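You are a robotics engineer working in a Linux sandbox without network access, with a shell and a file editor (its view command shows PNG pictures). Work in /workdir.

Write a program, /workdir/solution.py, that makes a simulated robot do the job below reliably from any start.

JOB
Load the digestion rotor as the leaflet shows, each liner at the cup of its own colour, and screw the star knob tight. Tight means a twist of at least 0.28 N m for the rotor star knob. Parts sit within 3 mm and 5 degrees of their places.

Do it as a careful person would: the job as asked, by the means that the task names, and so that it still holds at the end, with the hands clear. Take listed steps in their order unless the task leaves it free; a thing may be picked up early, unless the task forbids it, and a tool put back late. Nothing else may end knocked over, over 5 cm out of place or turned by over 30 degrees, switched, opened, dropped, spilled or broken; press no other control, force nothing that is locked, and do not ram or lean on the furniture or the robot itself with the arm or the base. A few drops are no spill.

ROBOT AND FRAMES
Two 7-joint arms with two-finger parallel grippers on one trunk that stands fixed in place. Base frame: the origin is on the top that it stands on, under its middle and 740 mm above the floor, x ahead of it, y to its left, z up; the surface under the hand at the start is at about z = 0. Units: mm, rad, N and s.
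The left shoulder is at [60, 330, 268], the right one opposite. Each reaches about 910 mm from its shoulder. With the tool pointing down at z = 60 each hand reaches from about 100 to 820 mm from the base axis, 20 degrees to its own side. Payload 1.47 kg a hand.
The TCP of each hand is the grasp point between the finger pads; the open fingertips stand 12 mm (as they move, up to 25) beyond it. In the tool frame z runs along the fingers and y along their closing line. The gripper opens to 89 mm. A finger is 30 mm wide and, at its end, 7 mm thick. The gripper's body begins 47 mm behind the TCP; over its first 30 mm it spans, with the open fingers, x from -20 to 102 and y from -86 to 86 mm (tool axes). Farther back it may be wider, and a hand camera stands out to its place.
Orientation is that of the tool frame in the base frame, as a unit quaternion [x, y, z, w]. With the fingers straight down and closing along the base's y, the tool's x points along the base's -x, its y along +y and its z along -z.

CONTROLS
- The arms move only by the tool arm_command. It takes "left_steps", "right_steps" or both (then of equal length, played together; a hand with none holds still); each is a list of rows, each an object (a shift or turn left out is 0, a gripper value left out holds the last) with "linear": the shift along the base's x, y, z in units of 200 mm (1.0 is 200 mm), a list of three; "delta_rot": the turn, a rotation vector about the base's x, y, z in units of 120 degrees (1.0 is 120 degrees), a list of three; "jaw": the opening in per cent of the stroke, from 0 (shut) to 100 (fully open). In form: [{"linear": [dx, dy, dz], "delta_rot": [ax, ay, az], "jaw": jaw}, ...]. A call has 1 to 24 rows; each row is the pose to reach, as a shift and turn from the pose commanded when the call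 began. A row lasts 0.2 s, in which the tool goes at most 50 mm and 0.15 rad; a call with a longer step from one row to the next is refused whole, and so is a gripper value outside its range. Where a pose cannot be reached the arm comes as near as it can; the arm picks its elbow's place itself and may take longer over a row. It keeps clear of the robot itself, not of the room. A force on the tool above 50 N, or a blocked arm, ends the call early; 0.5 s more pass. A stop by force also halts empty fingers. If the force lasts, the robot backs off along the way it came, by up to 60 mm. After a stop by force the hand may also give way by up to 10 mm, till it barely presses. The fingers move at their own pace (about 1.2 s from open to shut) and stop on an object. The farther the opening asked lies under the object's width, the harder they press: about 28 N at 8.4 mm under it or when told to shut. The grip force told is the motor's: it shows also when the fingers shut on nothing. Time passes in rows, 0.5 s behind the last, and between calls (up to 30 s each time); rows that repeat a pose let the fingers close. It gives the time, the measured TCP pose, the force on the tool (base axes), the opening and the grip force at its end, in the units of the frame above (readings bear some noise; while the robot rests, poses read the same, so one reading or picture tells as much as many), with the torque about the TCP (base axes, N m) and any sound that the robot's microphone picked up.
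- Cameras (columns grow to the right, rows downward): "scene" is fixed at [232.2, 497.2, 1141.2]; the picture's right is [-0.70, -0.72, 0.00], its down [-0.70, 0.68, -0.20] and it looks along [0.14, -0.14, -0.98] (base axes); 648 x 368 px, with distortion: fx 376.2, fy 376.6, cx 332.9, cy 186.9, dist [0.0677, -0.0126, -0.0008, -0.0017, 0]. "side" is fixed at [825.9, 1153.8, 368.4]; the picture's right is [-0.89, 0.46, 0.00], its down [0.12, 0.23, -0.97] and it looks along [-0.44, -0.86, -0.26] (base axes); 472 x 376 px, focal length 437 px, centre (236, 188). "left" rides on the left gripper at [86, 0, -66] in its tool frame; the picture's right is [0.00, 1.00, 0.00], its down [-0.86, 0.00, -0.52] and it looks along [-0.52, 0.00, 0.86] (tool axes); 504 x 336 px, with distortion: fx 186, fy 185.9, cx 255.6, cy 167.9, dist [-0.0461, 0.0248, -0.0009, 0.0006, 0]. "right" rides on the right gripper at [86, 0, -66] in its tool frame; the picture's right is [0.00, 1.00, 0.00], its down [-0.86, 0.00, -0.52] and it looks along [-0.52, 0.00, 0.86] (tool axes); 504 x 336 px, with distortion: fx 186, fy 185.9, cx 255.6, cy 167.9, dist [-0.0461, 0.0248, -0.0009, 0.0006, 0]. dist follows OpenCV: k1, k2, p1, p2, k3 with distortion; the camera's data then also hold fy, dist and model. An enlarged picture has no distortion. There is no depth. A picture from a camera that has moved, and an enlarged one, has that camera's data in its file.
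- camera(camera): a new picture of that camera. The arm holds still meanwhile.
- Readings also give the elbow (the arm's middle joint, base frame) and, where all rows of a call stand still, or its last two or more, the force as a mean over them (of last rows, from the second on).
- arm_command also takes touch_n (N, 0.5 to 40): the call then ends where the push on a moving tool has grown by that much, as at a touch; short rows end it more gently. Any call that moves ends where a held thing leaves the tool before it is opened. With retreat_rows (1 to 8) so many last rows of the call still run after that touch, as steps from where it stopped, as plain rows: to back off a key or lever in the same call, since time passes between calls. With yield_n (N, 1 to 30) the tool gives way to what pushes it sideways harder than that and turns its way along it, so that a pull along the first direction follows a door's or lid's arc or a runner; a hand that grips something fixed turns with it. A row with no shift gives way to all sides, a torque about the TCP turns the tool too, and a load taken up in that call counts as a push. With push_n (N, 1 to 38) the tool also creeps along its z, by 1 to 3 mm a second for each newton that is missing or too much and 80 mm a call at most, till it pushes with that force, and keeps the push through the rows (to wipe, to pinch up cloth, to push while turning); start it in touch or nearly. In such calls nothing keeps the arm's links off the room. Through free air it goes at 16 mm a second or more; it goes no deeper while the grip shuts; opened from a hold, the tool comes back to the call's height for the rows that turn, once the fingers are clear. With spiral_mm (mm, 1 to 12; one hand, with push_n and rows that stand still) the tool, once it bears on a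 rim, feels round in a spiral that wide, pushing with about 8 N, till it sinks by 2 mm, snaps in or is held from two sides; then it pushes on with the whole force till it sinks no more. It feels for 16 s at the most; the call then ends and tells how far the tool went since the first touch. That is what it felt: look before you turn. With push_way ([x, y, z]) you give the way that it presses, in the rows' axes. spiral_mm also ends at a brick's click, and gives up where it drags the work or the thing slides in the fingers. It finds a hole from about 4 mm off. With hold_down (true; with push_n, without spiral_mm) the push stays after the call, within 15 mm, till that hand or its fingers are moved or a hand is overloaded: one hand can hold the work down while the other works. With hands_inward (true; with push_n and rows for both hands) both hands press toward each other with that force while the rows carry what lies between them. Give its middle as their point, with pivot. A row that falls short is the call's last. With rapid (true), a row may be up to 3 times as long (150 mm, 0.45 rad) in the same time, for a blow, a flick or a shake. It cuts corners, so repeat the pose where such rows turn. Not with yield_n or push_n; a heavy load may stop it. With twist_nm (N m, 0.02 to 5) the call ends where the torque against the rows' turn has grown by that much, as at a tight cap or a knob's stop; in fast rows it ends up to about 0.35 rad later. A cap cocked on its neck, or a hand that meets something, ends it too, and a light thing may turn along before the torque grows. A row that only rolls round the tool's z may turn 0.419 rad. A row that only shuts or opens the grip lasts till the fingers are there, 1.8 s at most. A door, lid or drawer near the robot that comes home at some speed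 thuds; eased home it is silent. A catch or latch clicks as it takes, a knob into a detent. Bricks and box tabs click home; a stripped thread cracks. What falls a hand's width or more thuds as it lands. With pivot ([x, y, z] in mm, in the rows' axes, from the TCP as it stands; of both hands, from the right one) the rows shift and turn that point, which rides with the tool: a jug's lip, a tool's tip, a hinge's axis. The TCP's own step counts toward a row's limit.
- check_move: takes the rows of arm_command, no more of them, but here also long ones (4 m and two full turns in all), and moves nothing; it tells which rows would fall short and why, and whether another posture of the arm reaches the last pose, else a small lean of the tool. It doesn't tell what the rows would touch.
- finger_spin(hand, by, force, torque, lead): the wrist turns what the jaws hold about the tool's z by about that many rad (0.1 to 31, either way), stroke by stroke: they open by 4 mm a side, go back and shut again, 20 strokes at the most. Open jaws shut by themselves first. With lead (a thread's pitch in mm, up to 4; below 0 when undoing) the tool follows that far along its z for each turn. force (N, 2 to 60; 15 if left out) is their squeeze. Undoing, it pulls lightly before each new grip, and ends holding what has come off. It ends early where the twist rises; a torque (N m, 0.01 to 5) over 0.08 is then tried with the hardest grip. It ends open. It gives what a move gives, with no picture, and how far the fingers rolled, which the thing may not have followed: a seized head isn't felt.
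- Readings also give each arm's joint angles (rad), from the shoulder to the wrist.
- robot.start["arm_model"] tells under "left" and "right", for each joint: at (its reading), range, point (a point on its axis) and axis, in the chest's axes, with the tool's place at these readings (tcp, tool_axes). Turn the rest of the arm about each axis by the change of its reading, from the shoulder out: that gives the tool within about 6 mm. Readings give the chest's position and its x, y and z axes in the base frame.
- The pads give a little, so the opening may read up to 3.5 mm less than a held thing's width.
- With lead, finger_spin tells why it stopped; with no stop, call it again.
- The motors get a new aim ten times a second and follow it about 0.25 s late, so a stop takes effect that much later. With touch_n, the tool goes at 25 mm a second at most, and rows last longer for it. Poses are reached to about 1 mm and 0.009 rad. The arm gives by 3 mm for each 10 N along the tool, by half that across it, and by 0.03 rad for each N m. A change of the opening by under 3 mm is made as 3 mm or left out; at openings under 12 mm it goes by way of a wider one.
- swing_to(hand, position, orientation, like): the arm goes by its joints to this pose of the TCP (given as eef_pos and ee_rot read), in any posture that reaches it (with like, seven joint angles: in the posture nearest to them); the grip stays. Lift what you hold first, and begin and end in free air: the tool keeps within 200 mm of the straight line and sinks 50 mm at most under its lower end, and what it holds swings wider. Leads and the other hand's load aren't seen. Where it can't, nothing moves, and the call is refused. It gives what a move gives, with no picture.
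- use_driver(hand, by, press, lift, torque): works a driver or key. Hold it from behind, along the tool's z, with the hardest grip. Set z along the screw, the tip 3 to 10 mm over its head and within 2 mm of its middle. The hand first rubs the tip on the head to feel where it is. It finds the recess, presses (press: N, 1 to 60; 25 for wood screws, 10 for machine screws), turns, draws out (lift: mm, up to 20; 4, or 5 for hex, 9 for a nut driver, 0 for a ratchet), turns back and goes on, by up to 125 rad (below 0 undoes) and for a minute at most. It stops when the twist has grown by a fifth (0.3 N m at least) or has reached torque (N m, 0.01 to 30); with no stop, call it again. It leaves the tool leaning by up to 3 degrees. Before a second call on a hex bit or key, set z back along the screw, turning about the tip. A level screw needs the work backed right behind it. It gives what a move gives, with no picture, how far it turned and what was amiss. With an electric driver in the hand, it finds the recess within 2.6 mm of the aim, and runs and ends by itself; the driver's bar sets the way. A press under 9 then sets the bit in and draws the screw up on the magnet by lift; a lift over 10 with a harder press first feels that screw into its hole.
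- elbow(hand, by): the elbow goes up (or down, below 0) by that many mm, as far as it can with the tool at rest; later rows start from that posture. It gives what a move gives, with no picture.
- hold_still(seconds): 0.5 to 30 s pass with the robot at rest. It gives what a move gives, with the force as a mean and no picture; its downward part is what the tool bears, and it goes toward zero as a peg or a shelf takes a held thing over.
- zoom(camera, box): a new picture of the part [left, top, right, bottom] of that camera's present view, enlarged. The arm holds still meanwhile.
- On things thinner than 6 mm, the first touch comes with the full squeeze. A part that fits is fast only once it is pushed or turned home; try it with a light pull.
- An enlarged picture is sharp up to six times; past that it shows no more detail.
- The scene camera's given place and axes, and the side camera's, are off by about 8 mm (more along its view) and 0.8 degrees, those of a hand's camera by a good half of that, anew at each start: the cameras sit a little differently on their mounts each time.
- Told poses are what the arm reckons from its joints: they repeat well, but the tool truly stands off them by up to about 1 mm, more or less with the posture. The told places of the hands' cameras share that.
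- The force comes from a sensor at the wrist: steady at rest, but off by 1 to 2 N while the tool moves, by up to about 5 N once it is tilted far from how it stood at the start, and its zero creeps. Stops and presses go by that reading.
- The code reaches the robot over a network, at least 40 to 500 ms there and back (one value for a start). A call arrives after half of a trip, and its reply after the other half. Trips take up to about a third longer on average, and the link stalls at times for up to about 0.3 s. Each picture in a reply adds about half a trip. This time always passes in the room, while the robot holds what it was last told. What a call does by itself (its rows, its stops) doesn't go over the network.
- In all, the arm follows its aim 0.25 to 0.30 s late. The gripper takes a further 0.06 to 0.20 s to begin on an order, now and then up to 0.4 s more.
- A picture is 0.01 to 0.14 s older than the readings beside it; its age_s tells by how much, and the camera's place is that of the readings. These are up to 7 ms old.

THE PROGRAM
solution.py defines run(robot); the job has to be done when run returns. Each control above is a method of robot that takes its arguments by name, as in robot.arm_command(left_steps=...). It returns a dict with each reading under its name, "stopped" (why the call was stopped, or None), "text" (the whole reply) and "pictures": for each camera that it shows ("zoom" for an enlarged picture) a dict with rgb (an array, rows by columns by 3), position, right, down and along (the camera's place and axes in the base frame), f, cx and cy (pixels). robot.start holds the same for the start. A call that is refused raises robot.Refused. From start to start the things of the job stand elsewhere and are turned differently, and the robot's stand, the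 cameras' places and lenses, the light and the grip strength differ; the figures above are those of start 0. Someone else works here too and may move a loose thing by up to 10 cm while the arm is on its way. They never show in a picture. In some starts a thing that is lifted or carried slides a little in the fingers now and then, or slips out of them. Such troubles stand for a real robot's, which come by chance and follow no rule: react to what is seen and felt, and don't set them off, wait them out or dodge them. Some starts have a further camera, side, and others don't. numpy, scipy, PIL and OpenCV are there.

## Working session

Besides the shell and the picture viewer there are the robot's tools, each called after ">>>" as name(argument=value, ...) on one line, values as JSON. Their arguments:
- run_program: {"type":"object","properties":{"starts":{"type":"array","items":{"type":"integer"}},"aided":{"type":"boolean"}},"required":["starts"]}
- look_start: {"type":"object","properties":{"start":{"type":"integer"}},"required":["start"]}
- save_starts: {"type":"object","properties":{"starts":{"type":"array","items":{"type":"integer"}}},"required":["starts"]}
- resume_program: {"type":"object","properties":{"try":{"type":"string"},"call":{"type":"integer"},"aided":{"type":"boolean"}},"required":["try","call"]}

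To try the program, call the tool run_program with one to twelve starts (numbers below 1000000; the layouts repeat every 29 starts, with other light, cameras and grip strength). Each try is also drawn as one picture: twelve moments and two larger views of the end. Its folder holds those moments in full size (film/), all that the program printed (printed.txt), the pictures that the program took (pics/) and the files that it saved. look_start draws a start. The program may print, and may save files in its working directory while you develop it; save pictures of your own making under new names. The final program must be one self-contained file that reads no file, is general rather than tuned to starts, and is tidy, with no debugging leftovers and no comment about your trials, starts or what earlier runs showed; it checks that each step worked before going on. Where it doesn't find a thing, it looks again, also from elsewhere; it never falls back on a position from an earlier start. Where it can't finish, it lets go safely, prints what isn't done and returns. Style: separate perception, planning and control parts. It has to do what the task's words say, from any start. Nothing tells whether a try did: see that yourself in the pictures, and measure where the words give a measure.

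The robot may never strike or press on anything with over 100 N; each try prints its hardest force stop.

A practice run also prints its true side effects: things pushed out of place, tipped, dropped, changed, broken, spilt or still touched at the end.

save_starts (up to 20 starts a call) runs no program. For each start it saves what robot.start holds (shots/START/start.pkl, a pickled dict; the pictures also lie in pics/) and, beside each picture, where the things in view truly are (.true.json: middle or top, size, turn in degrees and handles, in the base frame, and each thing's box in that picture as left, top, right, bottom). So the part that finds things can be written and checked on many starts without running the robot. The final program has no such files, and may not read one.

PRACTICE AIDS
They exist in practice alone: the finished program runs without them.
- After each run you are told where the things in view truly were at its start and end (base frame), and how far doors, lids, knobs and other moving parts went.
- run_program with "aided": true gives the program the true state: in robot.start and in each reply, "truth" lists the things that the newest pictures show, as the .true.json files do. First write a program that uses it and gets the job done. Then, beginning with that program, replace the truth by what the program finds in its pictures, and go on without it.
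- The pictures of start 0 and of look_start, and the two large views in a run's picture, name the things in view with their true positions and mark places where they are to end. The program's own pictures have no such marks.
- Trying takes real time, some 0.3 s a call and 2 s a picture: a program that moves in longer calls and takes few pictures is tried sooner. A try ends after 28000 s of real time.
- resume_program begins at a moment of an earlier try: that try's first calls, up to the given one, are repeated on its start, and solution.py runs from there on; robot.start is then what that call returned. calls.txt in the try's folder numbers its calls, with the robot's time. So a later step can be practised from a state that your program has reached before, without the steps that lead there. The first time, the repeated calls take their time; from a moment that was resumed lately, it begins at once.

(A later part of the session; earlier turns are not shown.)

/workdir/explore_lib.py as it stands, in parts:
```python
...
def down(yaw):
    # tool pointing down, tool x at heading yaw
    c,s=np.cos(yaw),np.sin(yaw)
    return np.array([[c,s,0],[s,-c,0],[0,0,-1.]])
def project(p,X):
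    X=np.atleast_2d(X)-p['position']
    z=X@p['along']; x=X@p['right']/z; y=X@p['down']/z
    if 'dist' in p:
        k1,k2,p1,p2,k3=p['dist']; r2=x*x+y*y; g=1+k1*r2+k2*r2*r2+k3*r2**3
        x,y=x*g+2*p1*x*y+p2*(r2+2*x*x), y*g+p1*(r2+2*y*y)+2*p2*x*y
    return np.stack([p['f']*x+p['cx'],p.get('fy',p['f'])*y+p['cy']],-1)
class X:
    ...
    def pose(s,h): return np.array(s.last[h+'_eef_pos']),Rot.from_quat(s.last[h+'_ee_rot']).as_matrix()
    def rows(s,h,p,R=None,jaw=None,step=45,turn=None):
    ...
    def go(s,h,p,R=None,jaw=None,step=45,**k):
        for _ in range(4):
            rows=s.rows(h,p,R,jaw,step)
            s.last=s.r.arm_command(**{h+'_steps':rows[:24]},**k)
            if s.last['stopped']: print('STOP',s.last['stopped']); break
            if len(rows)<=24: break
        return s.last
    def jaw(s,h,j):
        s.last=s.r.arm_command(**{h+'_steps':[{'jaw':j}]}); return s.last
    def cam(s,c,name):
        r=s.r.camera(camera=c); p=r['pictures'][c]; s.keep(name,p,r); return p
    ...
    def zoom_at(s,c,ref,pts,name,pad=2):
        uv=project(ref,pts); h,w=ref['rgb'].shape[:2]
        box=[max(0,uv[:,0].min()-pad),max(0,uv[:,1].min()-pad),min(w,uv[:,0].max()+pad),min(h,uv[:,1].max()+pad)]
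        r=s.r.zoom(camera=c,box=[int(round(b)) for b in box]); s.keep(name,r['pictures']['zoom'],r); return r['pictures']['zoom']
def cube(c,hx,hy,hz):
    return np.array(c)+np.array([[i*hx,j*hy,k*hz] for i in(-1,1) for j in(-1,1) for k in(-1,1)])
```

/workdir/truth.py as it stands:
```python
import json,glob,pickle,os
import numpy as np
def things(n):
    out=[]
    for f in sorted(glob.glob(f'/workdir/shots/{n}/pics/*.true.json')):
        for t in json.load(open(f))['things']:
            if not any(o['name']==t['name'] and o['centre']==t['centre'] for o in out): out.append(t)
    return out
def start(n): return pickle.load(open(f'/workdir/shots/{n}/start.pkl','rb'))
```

>>> run_program(starts=[0])

```text
start 0: the program ran to its end; ended at 36 s after 37 calls; force stops 0; side effects: none; picture: runs/004_start0/film.png
truly, at the start (base frame, mm): digestion rotor middle [406.0, 163.0, 84.0], turned 47.0 degrees; pressure sleeve middle [552.0, 249.0, 42.0], turned -98.0 degrees; red banded liner middle [303.0, 27.0, 52.0], turned 50.0 degrees; liner lid middle [488.0, 283.0, 14.0], turned -3.0 degrees; pressure sleeve middle [302.0, 374.0, 42.0], turned -142.0 degrees; yellow banded liner middle [229.0, 87.0, 52.0], turned -11.0 degrees; liner lid middle [419.0, 478.0, 14.0], turned 6.0 degrees; pressure sleeve middle [450.0, 351.0, 42.0], turned -161.0 degrees; green banded liner middle [277.0, -40.0, 52.0], turned -52.0 degrees; liner lid middle [206.0, 327.0, 14.0], turned 115.0 degrees; pressure sleeve middle [725.0, 315.0, 42.0], turned -88.0 degrees; blue banded liner middle [143.0, 120.0, 52.0], turned 31.0 degrees; liner lid middle [280.0, 224.0, 14.0], turned 34.0 degrees; rotor clamping cross middle [706.0, 495.0, 15.0], turned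 27.0 degrees; rotor star knob middle [183.0, -108.0, 11.0], turned 150.0 degrees; leaflet middle [552.0, -7.0, 133.0], turned -137.0 degrees
truly, at the end (base frame, mm): digestion rotor middle [406.0, 163.0, 84.0], turned 47.0 degrees; pressure sleeve middle [552.0, 249.0, 42.0], turned -98.0 degrees; red banded liner middle [303.0, 27.0, 52.0], turned 50.0 degrees; liner lid middle [488.0, 283.0, 14.0], turned -3.0 degrees; pressure sleeve middle [302.0, 374.0, 42.0], turned -142.0 degrees; yellow banded liner middle [229.0, 87.0, 52.0], turned -11.0 degrees; liner lid middle [419.0, 478.0, 14.0], turned 6.0 degrees; pressure sleeve middle [450.0, 351.0, 42.0], turned -161.0 degrees; green banded liner middle [277.0, -40.0, 52.0], turned -52.0 degrees; liner lid middle [206.0, 327.0, 14.0], turned 115.0 degrees; pressure sleeve middle [725.0, 315.0, 42.0], turned -88.0 degrees; blue banded liner middle [143.0, 120.0, 52.0], turned 31.0 degrees; liner lid middle [280.0, 224.0, 14.0], turned 34.0 degrees; rotor clamping cross middle [706.0, 495.0, 15.0], turned 27.0 degrees; rotor star knob middle [183.0, -108.0, 11.0], turned 150.0 degrees; leaflet middle [552.0, -7.0, 133.0], turned -137.0 degrees
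at the shoulder); short by 468.0 mm and 0.0 rad; no clear posture reaches the last pose from here)', 'pictures': {}}
time: 34.7
left_eef_pos: [449.9, 560.2, 300.1]
left_ee_rot: [-0.482, 0.876, 0.001, 0.002]
left_contact_force: [-0.1, 0.1, 0.0]
left_moment: [-0.02, -0.01, -0.01]
left_finger_gap: 88.4
left_finger_force: 0.1
left_joint angles: [-2.524, -1.306, 1.016, 1.826, 1.138, 2.005, 2.765]
left_elbow: [309.9, 207.1, 371.9]
right_eef_pos: [462.8, 6.3, 314.1]
right_ee_rot: [0.0, 1.0, 0.0, 0.0]
right_contact_force: [0.0, 0.1, -0.1]
right_moment: [-0.01, 0.0, -0.01]
right_finger_gap: 88.8
right_finger_force: 0.1
right_joint angles: [0.539, 0.161, 0.173, 1.602, -0.028, 1.382, -2.426]
right_elbow: [139.1, -272.0, 548.9]
chest position: [0.1, 0.1, 267.9]
chest axes: [[1.0, 0.0, 0.0], [0.0, 1.0, 0.0], [0.0, 0.0, 1.0]]
{'stopped': None, 'text': 'time: 36.0\nleft_eef_pos: [449.8, 560.1, 300.1]\nleft_ee_rot: [-0.482, 0.876, 0.0, 0.003]\nleft_contact_force: [-0.3, 0.1, 0.1]\nleft_mean force: [-0.14, 0.02, 0.01]\nleft_moment: [-0.01, -0.04, 0.0]\nleft_finger_gap: 88.4\nleft_finger_force: 0.0\nleft_joint angles: [-2.524, -1.304, 1.018, 1.826, 1.136, 2.005, 2.765]\nleft_elbow: [309.9, 207.1, 371.9]\nright_eef_pos: [462.9, 6.3, 314.1]\nright_ee_rot: [0.0, 1.0, 0.0, 0.0]\nright_contact_force: [0.2, 0.0, 0.0]\nright_mean force: [0.02, 0.04, 0.05]\nright_moment: [0.01, 0.03, 0.0]\nright_finger_gap: 88.8\nright_finger_force: 0.1\nright_joint angles: [0.539, 0.161, 0.173, 1.602, -0.028, 1.382, -2.426]\nright_elbow: [139.1, -272.0, 548.9]\nchest position: [0.1, 0.1, 267.9]\nchest axes: [[1.0, 0.0, 0.0], [0.0, 1.0, 0.0], [0.0, 0.0, 1.0]]', 'time': 36.0, 'left_eef_pos': [449.8, 560.1, 300.1], 'left_ee_rot': [-0.482, 0.876, 0.0, 0.003], 'left_contact_force': [-0.3, 0.1, 0.1], 'left_mean force':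 [-0.14, 0.02, 0.01], 'left_moment': [-0.01, -0.04, 0.0], 'left_finger_gap': 88.4, 'left_finger_force': 0.0, 'left_joint angles': [-2.524, -1.304, 1.018, 1.826, 1.136, 2.005, 2.765], 'left_elbow': [309.9, 207.1, 371.9], 'right_eef_pos': [462.9, 6.3, 314.1], 'right_ee_rot': [0.0, 1.0, 0.0, 0.0], 'right_contact_force': [0.2, 0.0, 0.0], 'right_mean force': [0.02, 0.04, 0.05], 'right_moment': [0.01, 0.03, 0.0], 'right_finger_gap': 88.8, 'right_finger_force': 0.1, 'right_joint angles': [0.539, 0.161, 0.173, 1.602, -0.028, 1.382, -2.426], 'right_elbow': [139.1, -272.0, 548.9], 'chest position': [0.1, 0.1, 267.9], 'chest axes': [[1.0, 0.0, 0.0], [0.0, 1.0, 0.0], [0.0, 0.0, 1.0]], 'pictures': {}}
```

```bash
cd /workdir/runs/004_start0; grep -v '^right\|^chest' printed.txt | cut -c1-900 | head -50; cat > /workdir/meas.py <<'E'
import pickle,cv2,numpy as np,sys
from scipy.spatial.transform import Rotation as Rot
sys.path.insert(0,'/workdir')
from explore_lib import project
def ortho(p,O,U,V,ur,vr,s=3,grid=10):
    us=np.arange(ur[0]*s,ur[1]*s)/s; vs=np.arange(vr[1]*s,vr[0]*s,-1)/s
    X=O+us[None,:,None]*U+vs[:,None,None]*V
    uv=project(p,X.reshape(-1,3)).reshape(len(vs),len(us),2).astype(np.float32)-0.5
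    im=cv2.remap(np.ascontiguousarray(p['rgb'][...,::-1]),uv[...,0],uv[...,1],cv2.INTER_CUBIC)
    im=np.clip(255*(im/255.)**0.7,0,255).astype(np.uint8); ov=im.copy()
    for u in range(int(np.ceil(ur[0]/grid))*grid,ur[1],grid):
        x=int((u-ur[0])*s); cv2.line(ov,(x,0),(x,im.shape[0]),(0,0,255) if u%(5*grid)==0 else (0,255,255),1)
    for v in range(int(np.ceil(vr[0]/grid))*grid,vr[1],grid):
        y=int((vr[1]-v)*s); cv2.line(ov,(0,y),(im.shape[1],y),(0,0,255) if v%(5*grid)==0 else (0,255,255),1)
    im=cv2.addWeighted(im,.75,ov,.25,0)
    for u in range(int(np.ceil(ur[0]/grid/5))*grid*5,ur[1],grid*5): cv2.putText(im,str(u),(int((u-ur[0])*s)+2,12),0,.4,(255,0,0))
    for v in range(int(np.ceil(vr[0]/grid/5))*grid*5,vr[1],grid*5): cv2.putText(im,str(v),(2,int((vr[1]-v)*s)-2),0,.4,(255,0,0))
    return im
E
python3 -c "
import sys; sys.path.insert(0,'/workdir')
from meas import *
def f(n,ax,ur,vr,s):
    p,l,_=pickle.load(open(n+'.pkl','rb')); R=Rot.from_quat(l['left_ee_rot']).as_matrix()
    return ortho(p,np.array(l['left_eef_pos']),R[:,ax],-R[:,2],ur,vr,s)
cv2.imwrite('/workdir/view/a.png',np.hstack([f('side_all',0,(-110,130),(-40,300),2.5),f('back_all',1,(-120,120),(-40,300),2.5)]))
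ims=[f('back%d'%j,1,(-80,80),(-35,100),3) for j in (100,60,45,20,0)]+[f('side45',0,(-50,110),(-35,100),3)]
cv2.imwrite('/workdir/view/b.png',np.vstack([np.hstack(ims[:3]),np.hstack(ims[3:])]))
"
```

```text
time: 1.7
left_eef_pos: [450.4, 560.1, 300.5]
left_ee_rot: [0.28, 0.96, 0.001, -0.001]
left_contact_force: [0.0, 0.2, 0.3]
left_moment: [-0.02, 0.0, 0.0]
left_finger_gap: 88.8
left_finger_force: 0.1
left_joint angles: [-0.667, -0.089, 0.129, 1.93, 0.009, 1.299, 2.035]
left_elbow: [85.3, 341.0, 563.9]
left joints allow a turn about the tool's z of: [5.061, -1.047]
100 88.8 0.0 2.7
60 52.8 0.1 5.2
45 39.9 0.0 7.5
20 18.2 0.1 9.8
0 0.0 22.8 12.0
time: 20.6
left_eef_pos: [449.7, 560.1, 300.7]
left_ee_rot: [-0.483, 0.875, 0.001, 0.002]
left_contact_force: [0.0, 0.1, 0.2]
left_moment: [-0.01, 0.0, 0.0]
left_finger_gap: 88.4
left_finger_force: 0.1
left_joint angles: [-2.463, -1.208, 1.072, 1.834, 1.063, 1.911, 2.812]
left_elbow: [294.9, 199.0, 395.1]
left joints allow a turn about the tool's z of: [6.283, -0.349]
100 88.4 0.1 21.6
60 53.5 0.1 23.7
45 40.3 0.1 25.6
20 17.5 0.1 27.4
0 0.0 23.1 29.3
CHECK [160, 330, 60] {'stopped': None, 'text': "left hand would fall short: row 1, 2 (row 1: the arm would meet the robot's body; short by 58.0 mm and 0.0 rad; no clear posture reaches the last pose from here)", 'left hand would fall short': "row 1, 2 (row 1: the arm would meet the robot's body; short by 58.0 mm and 0.0 rad; no clear posture reaches the last pose from here)", 'pictures': {}}
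CHECK [220, 330, 60] {'stopped': None, 'text': "left hand would fall short: row 1, 2 (row 1: the arm would meet the robot's body; short by 29.0 mm and 0.0 rad; another posture of the arm reaches the last pose)", 'left hand would fall short': "row 1, 2 (row 1: the arm would meet the robot's body; short by 29.0 mm and 0.0 rad; another posture of the arm reaches the last pose)", 'pictures': {}}
CHECK [60, 20, 60] {'stopped': None, 'text': "left hand would fall short: row 1, 2 (row 1: the arm would meet the robot's body; short by 324.0 mm and 0.0 rad; no clear posture reaches the last pose from here; it does with the tool turned by [0.14, 0.227, 0.0] rad about the base axes)", 'left hand would fall short': "row 1, 2 (row 1: the arm would meet the robot's body; short by 324.0 mm and 0.0 rad; no clear posture reaches the last pose from here; it does with the tool turned by [0.14, 0.227, 0.0] rad about the base axes)", 'pictures': {}}
CHECK [1000, 330, 60] {'stopped': None, 'text': 'left hand would fall short: row 1, 2 (row 1: joint 7 at its end (1 is at the shoulder); short by 468.0 mm and 0.0 rad; no clear posture reaches the last pose from here)', 'left hand would fall short': 'row 1, 2 (row 1: joint 7 at its end (1 is at the shoulder); short by 468.0 mm and 0.0 rad; no clear posture reaches the last pose from here)', 'pictures': {}}
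time: 34.7
left_eef_pos: [449.9, 560.2, 300.1]
left_ee_rot: [-0.482, 0.876, 0.001, 0.002]
left_contact_force: [-0.1, 0.1, 0.0]
left_moment: [-0.02, -0.01, -0.01]
left_finger_gap: 88.4
left_finger_force: 0.1
left_joint angles: [-2.524, -1.306, 1.016, 1.826, 1.138, 2.005, 2.765]
left_elbow: [309.9, 207.1, 371.9]
{'stopped': None, 'text': 'time: 36.0\nleft_eef_pos: [449.8, 560.1, 300.1]\nleft_ee_rot: [-0.482, 0.876, 0.0, 0.003]\nleft_contact_force: [-0.3, 0.1, 0.1]\nleft_mean force: [-0.14, 0.02, 0.01]\nleft_moment: [-0.01, -0.04, 0.0]\nleft_finger_gap: 88.4\nleft_finger_force: 0.0\nleft_joint angles: [-2.524, -1.304, 1.018, 1.826, 1.136, 2.005, 2.765]\nleft_elbow: [309.9, 207.1, 371.9]\nright_eef_pos: [462.9, 6.3, 314.1]\nright_ee_rot: [0.0, 1.0, 0.0, 0.0]\nright_contact_force: [0.2, 0.0, 0.0]\nright_mean force: [0.02, 0.04, 0.05]\nright_moment: [0.01, 0.03, 0.0]\nright_finger_gap: 88.8\nright_finger_force: 0.1\nright_joint angles: [0.539, 0.161, 0.173, 1.602, -0.028, 1.382, -2.426]\nright_elbow: [139.1, -272.0, 548.9]\nchest position: [0.1, 0.1, 267.9]\nchest axes: [[1.0, 0.0, 0.0], [0.0, 1.0, 0.0], [0.0, 0.0, 1.0]]', 'time': 36.0, 'left_eef_pos': [449.8, 560.1, 300.1], 'left_ee_rot': [-0.482, 
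```

View /workdir/view/a.png

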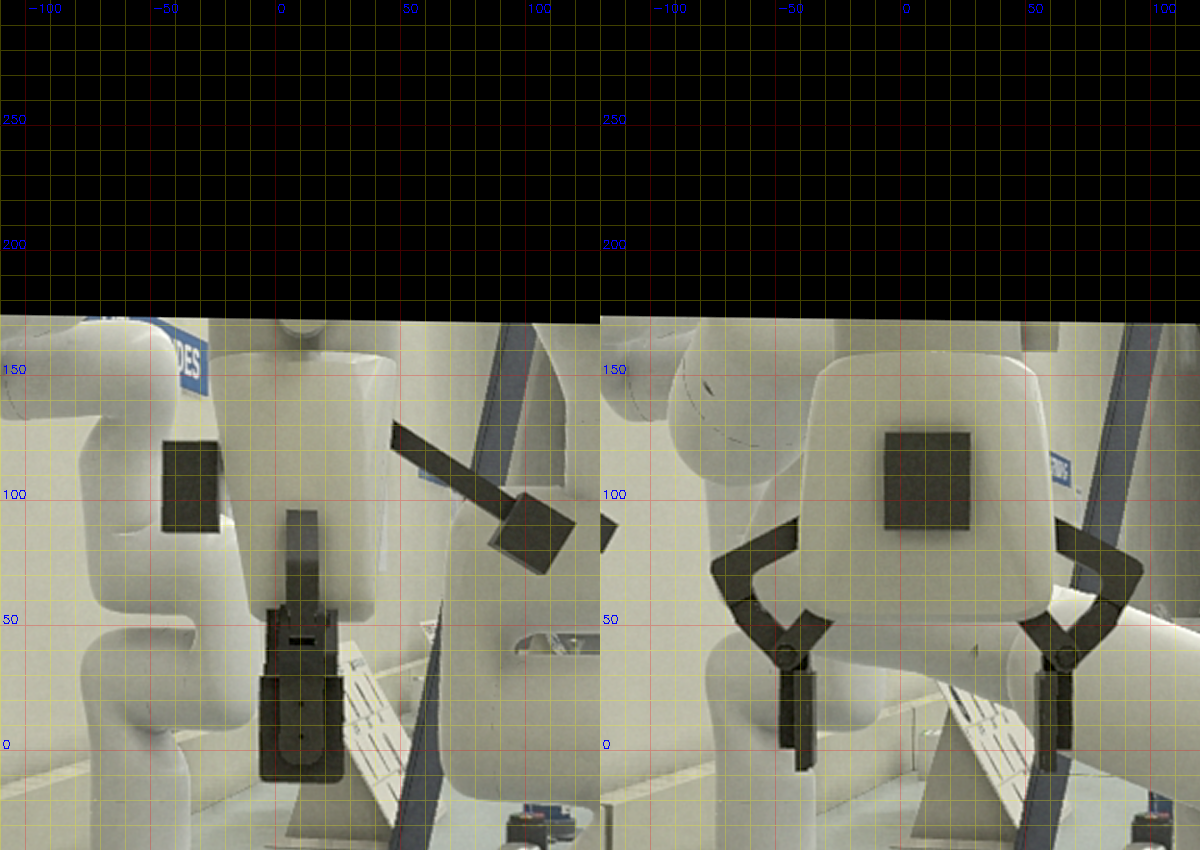

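View /workdir/view/b.png

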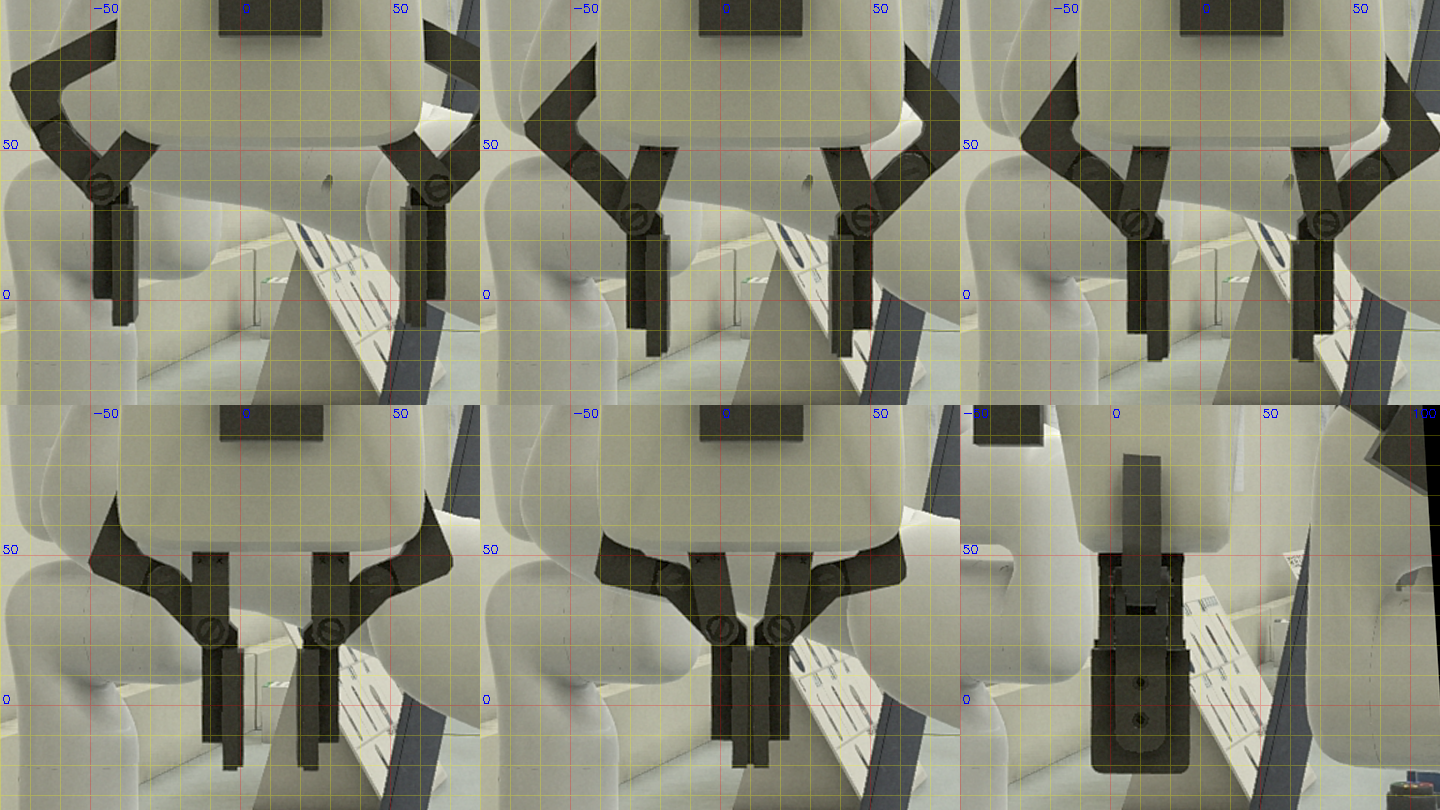

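```bash
cd /workdir; cat > kin_test.py <<'E'
from truth import *
from scipy.spatial.transform import Rotation as Rot
np.set_printoptions(precision=3,suppress=True)
def fk(m,q):
    R=np.eye(3); t=np.zeros(3); pts=[];axs=[]
    for a,p,w,qq in zip(m['at'],m['point'],m['axis'],q):
        p=np.array(p); w=np.array(w)/np.linalg.norm(w)
        pts.append(R@p+t); axs.append(R@w)
        Ri=Rot.from_rotvec(w*(qq-a)).as_matrix()
        t=R@(p-Ri@p)+t; R=R@Ri
    return R@np.array(m['tcp'])+t,R@np.array(m['tool_axes']).T,np.array(pts),np.array(axs)
for n in (0,10):
  s=start(n)
  for h in ('left','right'):
    p,R,pts,axs=fk(s['arm_model'][h],np.zeros(7)); print(h,p,R.round(2).tolist(),pts.round(1).tolist(),axs.round(2).tolist())
s=start(0); print(fk(s['arm_model']['left'],[-2.524, -1.304, 1.018, 1.826, 1.136, 2.005, 2.765])[0]+[0,0,268])
E
python3 kin_test.py
cat > main.py <<'E'
import re
def run(robot):
    x=X(robot)
    B=np.array([60,330,0.])
    def pol(r,a,z): return B+[r*np.cos(a),r*np.sin(a),z]
    a=np.radians(30)
    r=robot.swing_to(hand='left',position=list(pol(350,a,330)),orientation=list(Rot.from_matrix(down(a)).as_quat()),like=[-a,-0.3,0,1.8,0,1.6,0]); x.last=r; print(r['text'])
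    x.jaw('left',55)
    def probe(seq,jaw=55):
        p,R=x.pose('left'); rows=[]
        for q,Q in seq: rows.append({'linear':list((q-p)/200),'delta_rot':list(Rot.from_matrix(Q@R.T).as_rotvec()/np.radians(120)),'jaw':jaw})
        t=robot.check_move(left_steps=rows)['text']; m=re.search(r'short by ([\d.]+) mm',t)
        return (float(m.group(1)) if m else 0),t
    for z in (25,70,130,200,280,400,500):
        out=[]
        for y in (0,45,90,135,-45,-90,-135):
            Q=down(a+np.radians(y))
            s,t=probe([(pol(300,a,z),Q),(pol(60,a,z),Q)]); out.append(60+s)
            if y==0: print(t)
        print('z',z,out)
    for tilt in (10,20,30):
      for z in (25,70):
        out=[]
        for y in (0,45,90,-45,-90):
            Q=Rot.from_rotvec(np.radians(tilt)*np.array([-np.sin(a),np.cos(a),0])).as_matrix()@down(a+np.radians(y))
            s,t=probe([(pol(300,a,z),Q),(pol(30,a,z),Q)]); out.append(30+s)
        print('tilt',tilt,'z',z,out,t)
    for z in (25,90,150,250,350):
      for d in (60,30,0,-30):
        out=[]; u=np.array([np.cos(np.radians(d)),np.sin(np.radians(d)),0])
        for y in (0,90,-90):
            Q=down(np.radians(d+y))
            s,t=probe([(np.array([300,100,z]),down(np.radians(d+y)/2)),(u*220+[0,0,z],Q),(np.array([0,0,z]),Q)]); out.append(s)
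        print('mast z',z,'dir',d,out,t[:110])
E
cat explore_lib.py main.py > solution.py
```

```text
left [-40.96  329.972 882.293] [[-1.0, 0.0, 0.0], [-0.0, -1.0, -0.0], [0.0, -0.0, 1.0]] [[60.0, 330.0, 0.0], [60.0, 330.0, 0.0], [60.1, 330.0, 293.0], [112.5, 330.0, 293.0], [35.0, 330.0, 635.5], [35.0, 330.0, 635.5], [-41.0, 329.9, 732.5]] [[0.0, 0.0, -1.0], [-0.0, 1.0, 0.0], [-0.0, -0.0, -1.0], [-0.0, 1.0, 0.0], [-0.0, 0.0, -1.0], [-0.0, 1.0, 0.0], [-0.0, 0.0, -1.0]]
right [ -40.937 -329.99   882.405] [[-1.0, 0.0, 0.0], [-0.0, -1.0, 0.0], [0.0, 0.0, 1.0]] [[60.0, -330.0, 0.0], [60.0, -330.0, 0.0], [60.0, -329.9, 293.0], [112.5, -330.0, 293.1], [35.1, -330.0, 635.6], [35.1, -330.0, 635.6], [-41.0, -330.0, 732.6]] [[0.0, 0.0, 1.0], [0.0, 1.0, 0.0], [0.0, -0.0, 1.0], [0.0, 1.0, -0.0], [0.0, 0.0, 1.0], [-0.0, 1.0, -0.0], [0.0, 0.0, 1.0]]
left [-41.096 330.026 882.334] [[-1.0, -0.0, -0.0], [0.0, -1.0, 0.0], [-0.0, 0.0, 1.0]] [[60.0, 330.0, 0.0], [60.0, 330.0, 0.0], [60.0, 330.0, 293.0], [112.5, 330.0, 293.0], [34.9, 330.0, 635.5], [34.9, 330.0, 635.5], [-41.1, 330.0, 732.5]] [[0.0, 0.0, -1.0], [0.0, 1.0, 0.0], [0.0, 0.0, -1.0], [0.0, 1.0, -0.0], [0.0, -0.0, -1.0], [0.0, 1.0, -0.0], [0.0, -0.0, -1.0]]
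right [ -40.845 -329.991  882.283] [[-1.0, 0.0, 0.0], [-0.0, -1.0, 0.0], [0.0, 0.0, 1.0]] [[60.0, -330.0, 0.0], [60.0, -330.0, 0.0], [60.0, -330.0, 293.0], [112.5, -330.0, 293.0], [35.1, -330.0, 635.5], [35.1, -330.0, 635.5], [-40.9, -330.0, 732.5]] [[0.0, 0.0, 1.0], [0.0, 1.0, 0.0], [0.0, 0.0, 1.0], [0.0, 1.0, -0.0], [0.0, 0.0, 1.0], [0.0, 1.0, -0.0], [0.0, 0.0, 1.0]]
[449.489 560.324 300.071]
```

>>> run_program(starts=[0])

```text
start 0: the program ran to its end; ended at 45 s after 141 calls; force stops 0; side effects: none; picture: runs/005_start0/film.png
truly, at the start (base frame, mm): digestion rotor middle [406.0, 163.0, 84.0], turned 47.0 degrees; pressure sleeve middle [552.0, 249.0, 42.0], turned -98.0 degrees; red banded liner middle [303.0, 27.0, 52.0], turned 50.0 degrees; liner lid middle [488.0, 283.0, 14.0], turned -3.0 degrees; pressure sleeve middle [302.0, 374.0, 42.0], turned -142.0 degrees; yellow banded liner middle [229.0, 87.0, 52.0], turned -11.0 degrees; liner lid middle [419.0, 478.0, 14.0], turned 6.0 degrees; pressure sleeve middle [450.0, 351.0, 42.0], turned -161.0 degrees; green banded liner middle [277.0, -40.0, 52.0], turned -52.0 degrees; liner lid middle [206.0, 327.0, 14.0], turned 115.0 degrees; pressure sleeve middle [725.0, 315.0, 42.0], turned -88.0 degrees; blue banded liner middle [143.0, 120.0, 52.0], turned 31.0 degrees; liner lid middle [280.0, 224.0, 14.0], turned 34.0 degrees; rotor clamping cross middle [706.0, 495.0, 15.0], turned 27.0 degrees; rotor star knob middle [183.0, -108.0, 11.0], turned 150.0 degrees; leaflet middle [552.0, -7.0, 133.0], turned -137.0 degrees
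truly, at the end (base frame, mm): digestion rotor middle [406.0, 163.0, 84.0], turned 47.0 degrees; pressure sleeve middle [552.0, 249.0, 42.0], turned -98.0 degrees; red banded liner middle [303.0, 27.0, 52.0], turned 50.0 degrees; liner lid middle [488.0, 283.0, 14.0], turned -3.0 degrees; pressure sleeve middle [302.0, 374.0, 42.0], turned -142.0 degrees; yellow banded liner middle [229.0, 87.0, 52.0], turned -11.0 degrees; liner lid middle [419.0, 478.0, 14.0], turned 6.0 degrees; pressure sleeve middle [450.0, 351.0, 42.0], turned -161.0 degrees; green banded liner middle [277.0, -40.0, 52.0], turned -52.0 degrees; liner lid middle [206.0, 327.0, 14.0], turned 115.0 degrees; pressure sleeve middle [725.0, 315.0, 42.0], turned -88.0 degrees; blue banded liner middle [143.0, 120.0, 52.0], turned 31.0 degrees; liner lid middle [280.0, 224.0, 14.0], turned 34.0 degrees; rotor clamping cross middle [706.0, 495.0, 15.0], turned 27.0 degrees; rotor star knob middle [183.0, -108.0, 11.0], turned 150.0 degrees; leaflet middle [552.0, -7.0, 133.0], turned -137.0 degrees
ody; short by 109.0 mm and 0.0 rad; 
mast z 25 dir 0 [74.0, 107.0, 107.0] left hand would fall short: row 3 (row 3: the arm would meet the robot's body; short by 107.0 mm and 0.0 rad; 
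mast z 25 dir -30 [74.0, 107.0, 107.0] left hand would fall short: row 3 (row 3: the arm would meet the robot's body; short by 107.0 mm and 0.0 rad; 
mast z 90 dir 60 [4.0, 55.0, 88.0] left hand would fall short: row 3 (row 3: the arm would meet the robot's body; short by 88.0 mm and 0.0 rad; n
mast z 90 dir 30 [59.0, 85.0, 85.0] left hand would fall short: row 3 (row 3: the arm would meet the robot's body; short by 85.0 mm and 0.0 rad; n
mast z 90 dir 0 [56.0, 84.0, 83.0] left hand would fall short: row 3 (row 3: the arm would meet the robot's body; short by 83.0 mm and 0.0 rad; n
mast z 90 dir -30 [59.0, 84.0, 84.0] left hand would fall short: row 3 (row 3: the arm would meet the robot's body; short by 84.0 mm and 0.0 rad; n
mast z 150 dir 60 [54.0, 39.0, 73.0] left hand would fall short: row 3 (row 3: the arm would meet the robot's body; short by 73.0 mm and 0.0 rad; n
mast z 150 dir 30 [47.0, 70.0, 70.0] left hand would fall short: row 3 (row 3: the arm would meet the robot's body; short by 70.0 mm and 0.0 rad; n
mast z 150 dir 0 [41.0, 67.0, 67.0] left hand would fall short: row 3 (row 3: the arm would meet the robot's body; short by 67.0 mm and 0.0 rad; n
mast z 150 dir -30 [45.0, 70.0, 70.0] left hand would fall short: row 3 (row 3: the arm would meet the robot's body; short by 70.0 mm and 0.0 rad; n
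mast z 250 dir 60 [19.0, 15.0, 30.0] left hand would fall short: row 3 (row 3: the arm would meet the robot's body; short by 30.0 mm and 0.0 rad; n
mast z 250 dir 30 [18.0, 33.0, 32.0] left hand would fall short: row 3 (row 3: the arm would meet the robot's body; short by 32.0 mm and 0.0 rad; n
mast z 250 dir 0 [15.0, 41.0, 41.0] left hand would fall short: row 3 (row 3: the arm would meet the robot's body; short by 41.0 mm and 0.0 rad; n
mast z 250 dir -30 [18.0, 28.0, 30.0] left hand would fall short: row 3 (row 3: the arm would meet the robot's body; short by 30.0 mm and 0.0 rad; n
mast z 350 dir 60 [0, 21.0, 0] every row is in reach
mast z 350 dir 30 [0, 0, 0] every row is in reach
mast z 350 dir 0 [0, 15.0, 15.0] left hand would fall short: row 3 (row 3: the arm would meet the robot's body; short by 15.0 mm and 0.0 rad; n
mast z 350 dir -30 [10.0, 6.0, 4.0] left hand would fall short: row 2 (row 2: the arm would meet the other arm; short by 4.0 mm and 0.017 rad; ano
```

```bash
cd /workdir; cat runs/$(ls runs | tail -1)/printed.txt | cut -c1-260
```

```text
time: 3.7
left_eef_pos: [363.1, 505.1, 330.3]
left_ee_rot: [0.966, 0.26, 0.001, 0.0]
left_contact_force: [0.0, 0.0, -0.1]
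left_moment: [0.0, -0.01, 0.0]
left_finger_gap: 88.8
left_finger_force: 0.1
left_joint angles: [-0.518, -0.438, -0.005, 2.171, -0.002, 1.407, 0.003]
left_elbow: [-6.7, 292.0, 555.9]
right_eef_pos: [462.9, 6.3, 314.1]
right_ee_rot: [0.0, 1.0, 0.0, 0.0]
right_contact_force: [0.1, -0.1, 0.1]
right_moment: [0.01, 0.01, 0.0]
right_finger_gap: 88.8
right_finger_force: 0.1
right_joint angles: [0.539, 0.161, 0.173, 1.602, -0.028, 1.382, -2.426]
right_elbow: [139.1, -272.0, 548.9]
chest position: [0.1, 0.1, 267.9]
chest axes: [[1.0, 0.0, 0.0], [0.0, 1.0, 0.0], [0.0, 0.0, 1.0]]
left hand would fall short: row 2 (row 2: joint 4 at its end (1 is at the shoulder); short by 118.0 mm and 0.0 rad; no clear posture reaches the last pose from here)
z 25 [178.0, 180.0, 180.0, 190.0, 180.0, 180.0, 180.0]
left hand would fall short: row 2 (row 2: joint 2, 4 at its end (1 is at the shoulder); short by 98.0 mm and 0.0 rad; no clear posture reaches the last pose from here)
z 70 [158.0, 158.0, 164.0, 170.0, 158.0, 164.0, 164.0]
left hand would fall short: row 2 (row 2: the arm would meet the robot's body; short by 69.0 mm and 0.0 rad; no clear posture reaches the last pose from here)
z 130 [129.0, 120.0, 145.0, 121.0, 119.0, 142.0, 123.0]
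left hand would fall short: row 2 (row 2: the arm would meet the robot's body; short by 66.0 mm and 0.0 rad; no clear posture reaches the last pose from here)
z 200 [126.0, 117.0, 137.0, 132.0, 120.0, 146.0, 129.0]
left hand would fall short: row 2 (row 2: the arm would meet the robot's body; short by 27.0 mm and 0.0 rad; no clear posture reaches the last pose from here)
z 280 [87.0, 103.0, 105.0, 96.0, 101.0, 114.0, 96.0]
every row is in reach
z 400 [60, 60, 60, 60, 60, 60, 60]
every row is in reach
z 500 [60, 60, 60, 60, 60, 60, 60]
tilt 10 z 25 [131.0, 142.0, 162.0, 131.0, 162.0] left hand would fall short: row 2 (row 2: joint 4 at its end (1 is at the shoulder); short by 132.0 mm and 0.0 rad; no clear posture reaches the last pose from here)
tilt 10 z 70 [114.0, 116.0, 150.0, 119.0, 137.0] left hand would fall short: row 2 (row 2: the arm would meet the robot's body; short by 107.0 mm and 0.0 rad; no clear posture reaches the last pose from here)
tilt 20 z 25 [97.0, 119.0, 131.0, 119.0, 131.0] left hand would fall short: row 2 (row 2: the arm would meet the robot's body; short by 101.0 mm and 0.0 rad; no clear posture reaches the last pose from here)
tilt 20 z 70 [105.0, 119.0, 126.0, 122.0, 126.0] left hand would fall short: row 2 (row 2: the arm would meet the robot's body; short by 96.0 mm and 0.0 rad; no clear posture reaches the last pose from here)
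tilt 30 z 25 [93.0, 112.0, 121.0, 116.0, 121.0] left hand would fall short: row 2 (row 2: the arm would meet the robot's body; short by 91.0 mm and 0.0 rad; no clear posture reaches the last pose from here)
tilt 30 z 70 [105.0, 119.0, 123.0, 121.0, 123.0] left hand would fall short: row 2 (row 2: the arm would meet the robot's body; short by 93.0 mm and 0.0 rad; no clear posture reaches the last pose from here)
mast z 25 dir 60 [42.0, 74.0, 42.0] left hand would fall short: row 2, 3 (row 2: the arm would meet the robot's body; short by 42.0 mm and 0.052 r
mast z 25 dir 30 [74.0, 109.0, 109.0] left hand would fall short: row 3 (row 3: the arm would meet the robot's body; short by 109.0 mm and 0.0 rad; 
mast z 25 dir 0 [74.0, 107.0, 107.0] left hand would fall short: row 3 (row 3: the arm would meet the robot's body; short by 107.0 mm and 0.0 rad; 
mast z 25 dir -30 [74.0, 107.0, 107.0] left hand would fall short: row 3 (row 3: the arm would meet the robot's body; short by 107.0 mm and 0.0 rad; 
mast z 90 dir 60 [4.0, 55.0, 88.0] left hand would fall short: row 3 (row 3: the arm would meet the robot's body; short by 88.0 mm and 0.0 rad; n
mast z 90 dir 30 [59.0, 85.0, 85.0] left hand would fall short: row 3 (row 3: the arm would meet the robot's body; short by 85.0 mm and 0.0 rad; n
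mast z 90 dir 0 [56.0, 84.0, 83.0] left hand would fall short: row 3 (row 3: the arm would meet the robot's body; short by 83.0 mm and 0.0 rad; n
mast z 90 dir -30 [59.0, 84.0, 84.0] left hand would fall short: row 3 (row 3: the arm would meet the robot's body; short by 84.0 mm and 0.0 rad; n
mast z 150 dir 60 [54.0, 39.0, 73.0] left hand would fall short: row 3 (row 3: the arm would meet the robot's body; short by 73.0 mm and 0.0 rad; n
mast z 150 dir 30 [47.0, 70.0, 70.0] left hand would fall short: row 3 (row 3: the arm would meet the robot's body; short by 70.0 mm and 0.0 rad; n
mast z 150 dir 0 [41.0, 67.0, 67.0] left hand would fall short: row 3 (row 3: the arm would meet the robot's body; short by 67.0 mm and 0.0 rad; n
mast z 150 dir -30 [45.0, 70.0, 70.0] left hand would fall short: row 3 (row 3: the arm would meet the robot's body; short by 70.0 mm and 0.0 rad; n
mast z 250 dir 60 [19.0, 15.0, 30.0] left hand would fall short: row 3 (row 3: the arm would meet the robot's body; short by 30.0 mm and 0.0 rad; n
mast z 250 dir 30 [18.0, 33.0, 32.0] left hand would fall short: row 3 (row 3: the arm would meet the robot's body; short by 32.0 mm and 0.0 rad; n
mast z 250 dir 0 [15.0, 41.0, 41.0] left hand would fall short: row 3 (row 3: the arm would meet the robot's body; short by 41.0 mm and 0.0 rad; n
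mast z 250 dir -30 [18.0, 28.0, 30.0] left hand would fall short: row 3 (row 3: the arm would meet the robot's body; short by 30.0 mm and 0.0 rad; n
mast z 350 dir 60 [0, 21.0, 0] every row is in reach
mast z 350 dir 30 [0, 0, 0] every row is in reach
mast z 350 dir 0 [0, 15.0, 15.0] left hand would fall short: row 3 (row 3: the arm would meet the robot's body; short by 15.0 mm and 0.0 rad; n
mast z 350 dir -30 [10.0, 6.0, 4.0] left hand would fall short: row 2 (row 2: the arm would meet the other arm; short by 4.0 mm and 0.017 rad; ano
```

```bash
cd /workdir; ls . runs; cat > main.py <<'E'
def run(robot):
    x=X(robot); B=np.array([60,330,0.])
    def swing(P,rel):
        d=np.array(P)-B; a=np.arctan2(d[1],d[0])
        x.last=robot.swing_to(hand='left',position=list(map(float,P)),orientation=list(Rot.from_matrix(down(a+rel)).as_quat()),like=[-a,-0.3,0,1.8,0,1.6,rel])
        x.last=robot.hold_still(seconds=0.5)
        return a
    ref0=robot.start['pictures']['left']
    def ref():
        p,R=x.pose('left'); q=dict(ref0); q['position']=p+R@[86.6,0,-66.5]; q['right']=R@[0,1,0]; q['down']=R@[-.856,0,-.517]; q['along']=R@[-.517,0,.856]; return q
    x.go('right',[330,-130,450])
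    x.go('left',[366,526,400])
    C=np.array([406,163,0.])
    for i,rel in enumerate((2.3,1.2,0,-1.2,-2.3)):
        swing(C+[-40,40,330],rel); x.cam('left',f'wide{i}'); x.zoom_at('left',ref(),cube(C+[0,0,60],85,85,70),f'rotorhi{i}')
    for i,rel in enumerate((-2.3,-1.2,1.2,2.3)):
        swing(C+[-15,15,260],rel); x.zoom_at('left',ref(),cube(C+[0,0,20],80,80,20),f'rotorlo{i}'); x.zoom_at('left',ref(),cube(C+[0,0,150],15,15,25),f'spindle{i}')
    for nm,P,h,r,zz in (('sleeve',[302,374],84,22,175),('lid',[419,478],28,20,90),('cross',[706,495],30,75,130),('liner',[229,87],104,18,170),('knob',[183,-108],21,24,150)):
        for i,rel in enumerate((1.5,0,-1.5) if nm!='knob' else (0.6,0,-0.6)):
            if i==0: swing(P+[300],rel)
            try: swing(P+[zz+60],rel)
            except robot.Refused as e: print(nm,i,e); continue
            x.go('left',P+[zz]); x.zoom_at('left',ref(),cube(P+[h/2],r,r,h/2),f'{nm}{i}'); x.go('left',P+[zz+60])
        x.go('left',P+[300])
    swing([300,200,330],2.0)
    x.cam('left','mastwide')
    for i,(P,rel) in enumerate((([200,150,300],1.6),([260,0,300],1.0))):
        swing(P,rel); x.zoom_at('left',ref(),cube([-20,0,70],90,60,80),f'mast{i}')
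    side=robot.start['pictures']['side']; sc=robot.start['pictures']['scene']
    swing([366,526,400],0)
    x.zoom_at('side',side,cube([-20,0,70],90,60,90),'mastside'); x.zoom_at('scene',sc,cube([-20,0,70],90,60,90),'mastscene')
    for nm,c,a,b in (('rotor',[406,163,84],90,90),('lid',[419,478,14],20,16),('cross',[706,495,15],70,20),('liner',[229,87,52],20,55),('knob',[183,-108,10],25,15),('sleeve',[725,315,42],22,45)):
        x.zoom_at('side',side,cube(c,a,a,b),'side_'+nm,pad=8)
E
cat explore_lib.py main.py > solution.py
```

```text
.:
explore_lib.py
kin_test.py
main.py
meas.py
pics
plot_layouts.py
runs
shots
solution.py
start0
truth.py
view

runs:
003_start0
004_start0
005_start0
```

>>> run_program(starts=[0])

```text
start 0: the program crashed; ended at 93 s after 75 calls; force stops 0; side effects: none; picture: runs/006_start0/film.png
truly, at the start (base frame, mm): digestion rotor middle [406.0, 163.0, 84.0], turned 47.0 degrees; pressure sleeve middle [552.0, 249.0, 42.0], turned -98.0 degrees; red banded liner middle [303.0, 27.0, 52.0], turned 50.0 degrees; liner lid middle [488.0, 283.0, 14.0], turned -3.0 degrees; pressure sleeve middle [302.0, 374.0, 42.0], turned -142.0 degrees; yellow banded liner middle [229.0, 87.0, 52.0], turned -11.0 degrees; liner lid middle [419.0, 478.0, 14.0], turned 6.0 degrees; pressure sleeve middle [450.0, 351.0, 42.0], turned -161.0 degrees; green banded liner middle [277.0, -40.0, 52.0], turned -52.0 degrees; liner lid middle [206.0, 327.0, 14.0], turned 115.0 degrees; pressure sleeve middle [725.0, 315.0, 42.0], turned -88.0 degrees; blue banded liner middle [143.0, 120.0, 52.0], turned 31.0 degrees; liner lid middle [280.0, 224.0, 14.0], turned 34.0 degrees; rotor clamping cross middle [706.0, 495.0, 15.0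], turned 27.0 degrees; rotor star knob middle [183.0, -108.0, 11.0], turned 150.0 degrees; leaflet middle [552.0, -7.0, 133.0], turned -137.0 degrees
truly, at the end (base frame, mm): digestion rotor middle [406.0, 163.0, 84.0], turned 47.0 degrees; pressure sleeve middle [552.0, 249.0, 42.0], turned -98.0 degrees; red banded liner middle [303.0, 27.0, 52.0], turned 50.0 degrees; liner lid middle [488.0, 283.0, 14.0], turned -3.0 degrees; pressure sleeve middle [302.0, 374.0, 42.0], turned -142.0 degrees; yellow banded liner middle [229.0, 87.0, 52.0], turned -11.0 degrees; liner lid middle [419.0, 478.0, 14.0], turned 6.0 degrees; pressure sleeve middle [450.0, 351.0, 42.0], turned -161.0 degrees; green banded liner middle [277.0, -40.0, 52.0], turned -52.0 degrees; liner lid middle [206.0, 327.0, 14.0], turned 115.0 degrees; pressure sleeve middle [725.0, 315.0, 42.0], turned -88.0 degrees; blue banded liner middle [143.0, 120.0, 52.0], turned 31.0 degrees; liner lid middle [280.0, 224.0, 14.0], turned 34.0 degrees; rotor clamping cross middle [706.0, 495.0, 15.0], turned 27.0 degrees; rotor star knob middle [183.0, -108.0, 11.0], turned 150.0 degrees; leaflet middle [552.0, -7.0, 133.0], turned -137.0 degrees
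Traceback (most recent call last):
  File "solution.py", line 67, in run
    if i==0: swing(P+[300],rel)
             ~~~~~^^^^^^^^^^^^^
  File "solution.py", line 52, in swing
    x.last=robot.swing_to(hand='left',position=list(map(float,P)),orientation=list(Rot.from_matrix(down(a+rel)).as_quat()),like=[-a,-0.3,0,1.8,0,1.6,rel])
           ~~~~~~~~~~~~~~^^^^^^^^^^^^^^^^^^^^^^^^^^^^^^^^^^^^^^^^^^^^^^^^^^^^^^^^^^^^^^^^^^^^^^^^^^^^^^^^^^^^^^^^^^^^^^^^^^^^^^^^^^^^^^^^^^^^^^^^^^^^^^^^^
Refused: it found no way there; nothing moved
```

```bash
cd /workdir; cat > sheet.py <<'E'
import cv2,numpy as np,sys
def sheet(files,cols,out='/workdir/view/a.png',size=(504,336),gamma=1.0):
    ims=[]
    for f in files:
        im=cv2.imread(f) if isinstance(f,str) else f
        s=min(size[0]/im.shape[1],size[1]/im.shape[0])
        if abs(s-1)>0.02 or s<1: im=cv2.resize(im,None,fx=s,fy=s,interpolation=cv2.INTER_AREA)
        t=np.zeros((size[1],size[0],3),np.uint8); im=im[:size[1],:size[0]]; t[:im.shape[0],:im.shape[1]]=(255*(im/255.)**gamma).astype(np.uint8)
        if isinstance(f,str): cv2.putText(t,f.split('/')[-1][:-4],(4,14),0,.5,(255,0,255))
        ims.append(t)
    while len(ims)%cols: ims.append(ims[0]*0)
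    cv2.imwrite(out,np.vstack([np.hstack(ims[i:i+cols]) for i in range(0,len(ims),cols)]))
if __name__=='__main__': sheet(sys.argv[3:],int(sys.argv[2]),'/workdir/view/'+sys.argv[1]+'.png')
E
cd runs/006_start0; python3 ../../sheet.py a 3 wide0.png wide2.png rotorhi1.png rotorlo0.png rotorlo2.png spindle1.png sleeve1.png lid1.png cross1.png liner1.png ../004_start0/self45.png ../004_start0/self100.png; cat calls.txt | head -12
```

```text
1 1.9 s arm_command
2 3.1 s arm_command
3 5.2 s swing_to
4 6.5 s hold_still
5 6.8 s camera
6 7.2 s zoom
7 9.7 s swing_to
8 11.0 s hold_still
9 11.3 s camera
10 11.8 s zoom
11 14.1 s swing_to
12 15.4 s hold_still[ WARN:0@0.049] global loadsave.cpp:275 findDecoder imread_('cross1.png'): can't open/read file: check file path/integrity
Traceback (most recent call last):
  File "/workdir/runs/006_start0/../../sheet.py", line 13, in <module>
    if __name__=='__main__': sheet(sys.argv[3:],int(sys.argv[2]),'/workdir/view/'+sys.argv[1]+'.png')
                             ~~~~~^^^^^^^^^^^^^^^^^^^^^^^^^^^^^^^^^^^^^^^^^^^^^^^^^^^^^^^^^^^^^^^^^^^
  File "/workdir/runs/006_start0/../../sheet.py", line 6, in sheet
    s=min(size[0]/im.shape[1],size[1]/im.shape[0])
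                  ^^^^^^^^
AttributeError: 'NoneType' object has no attribute 'shape'
```

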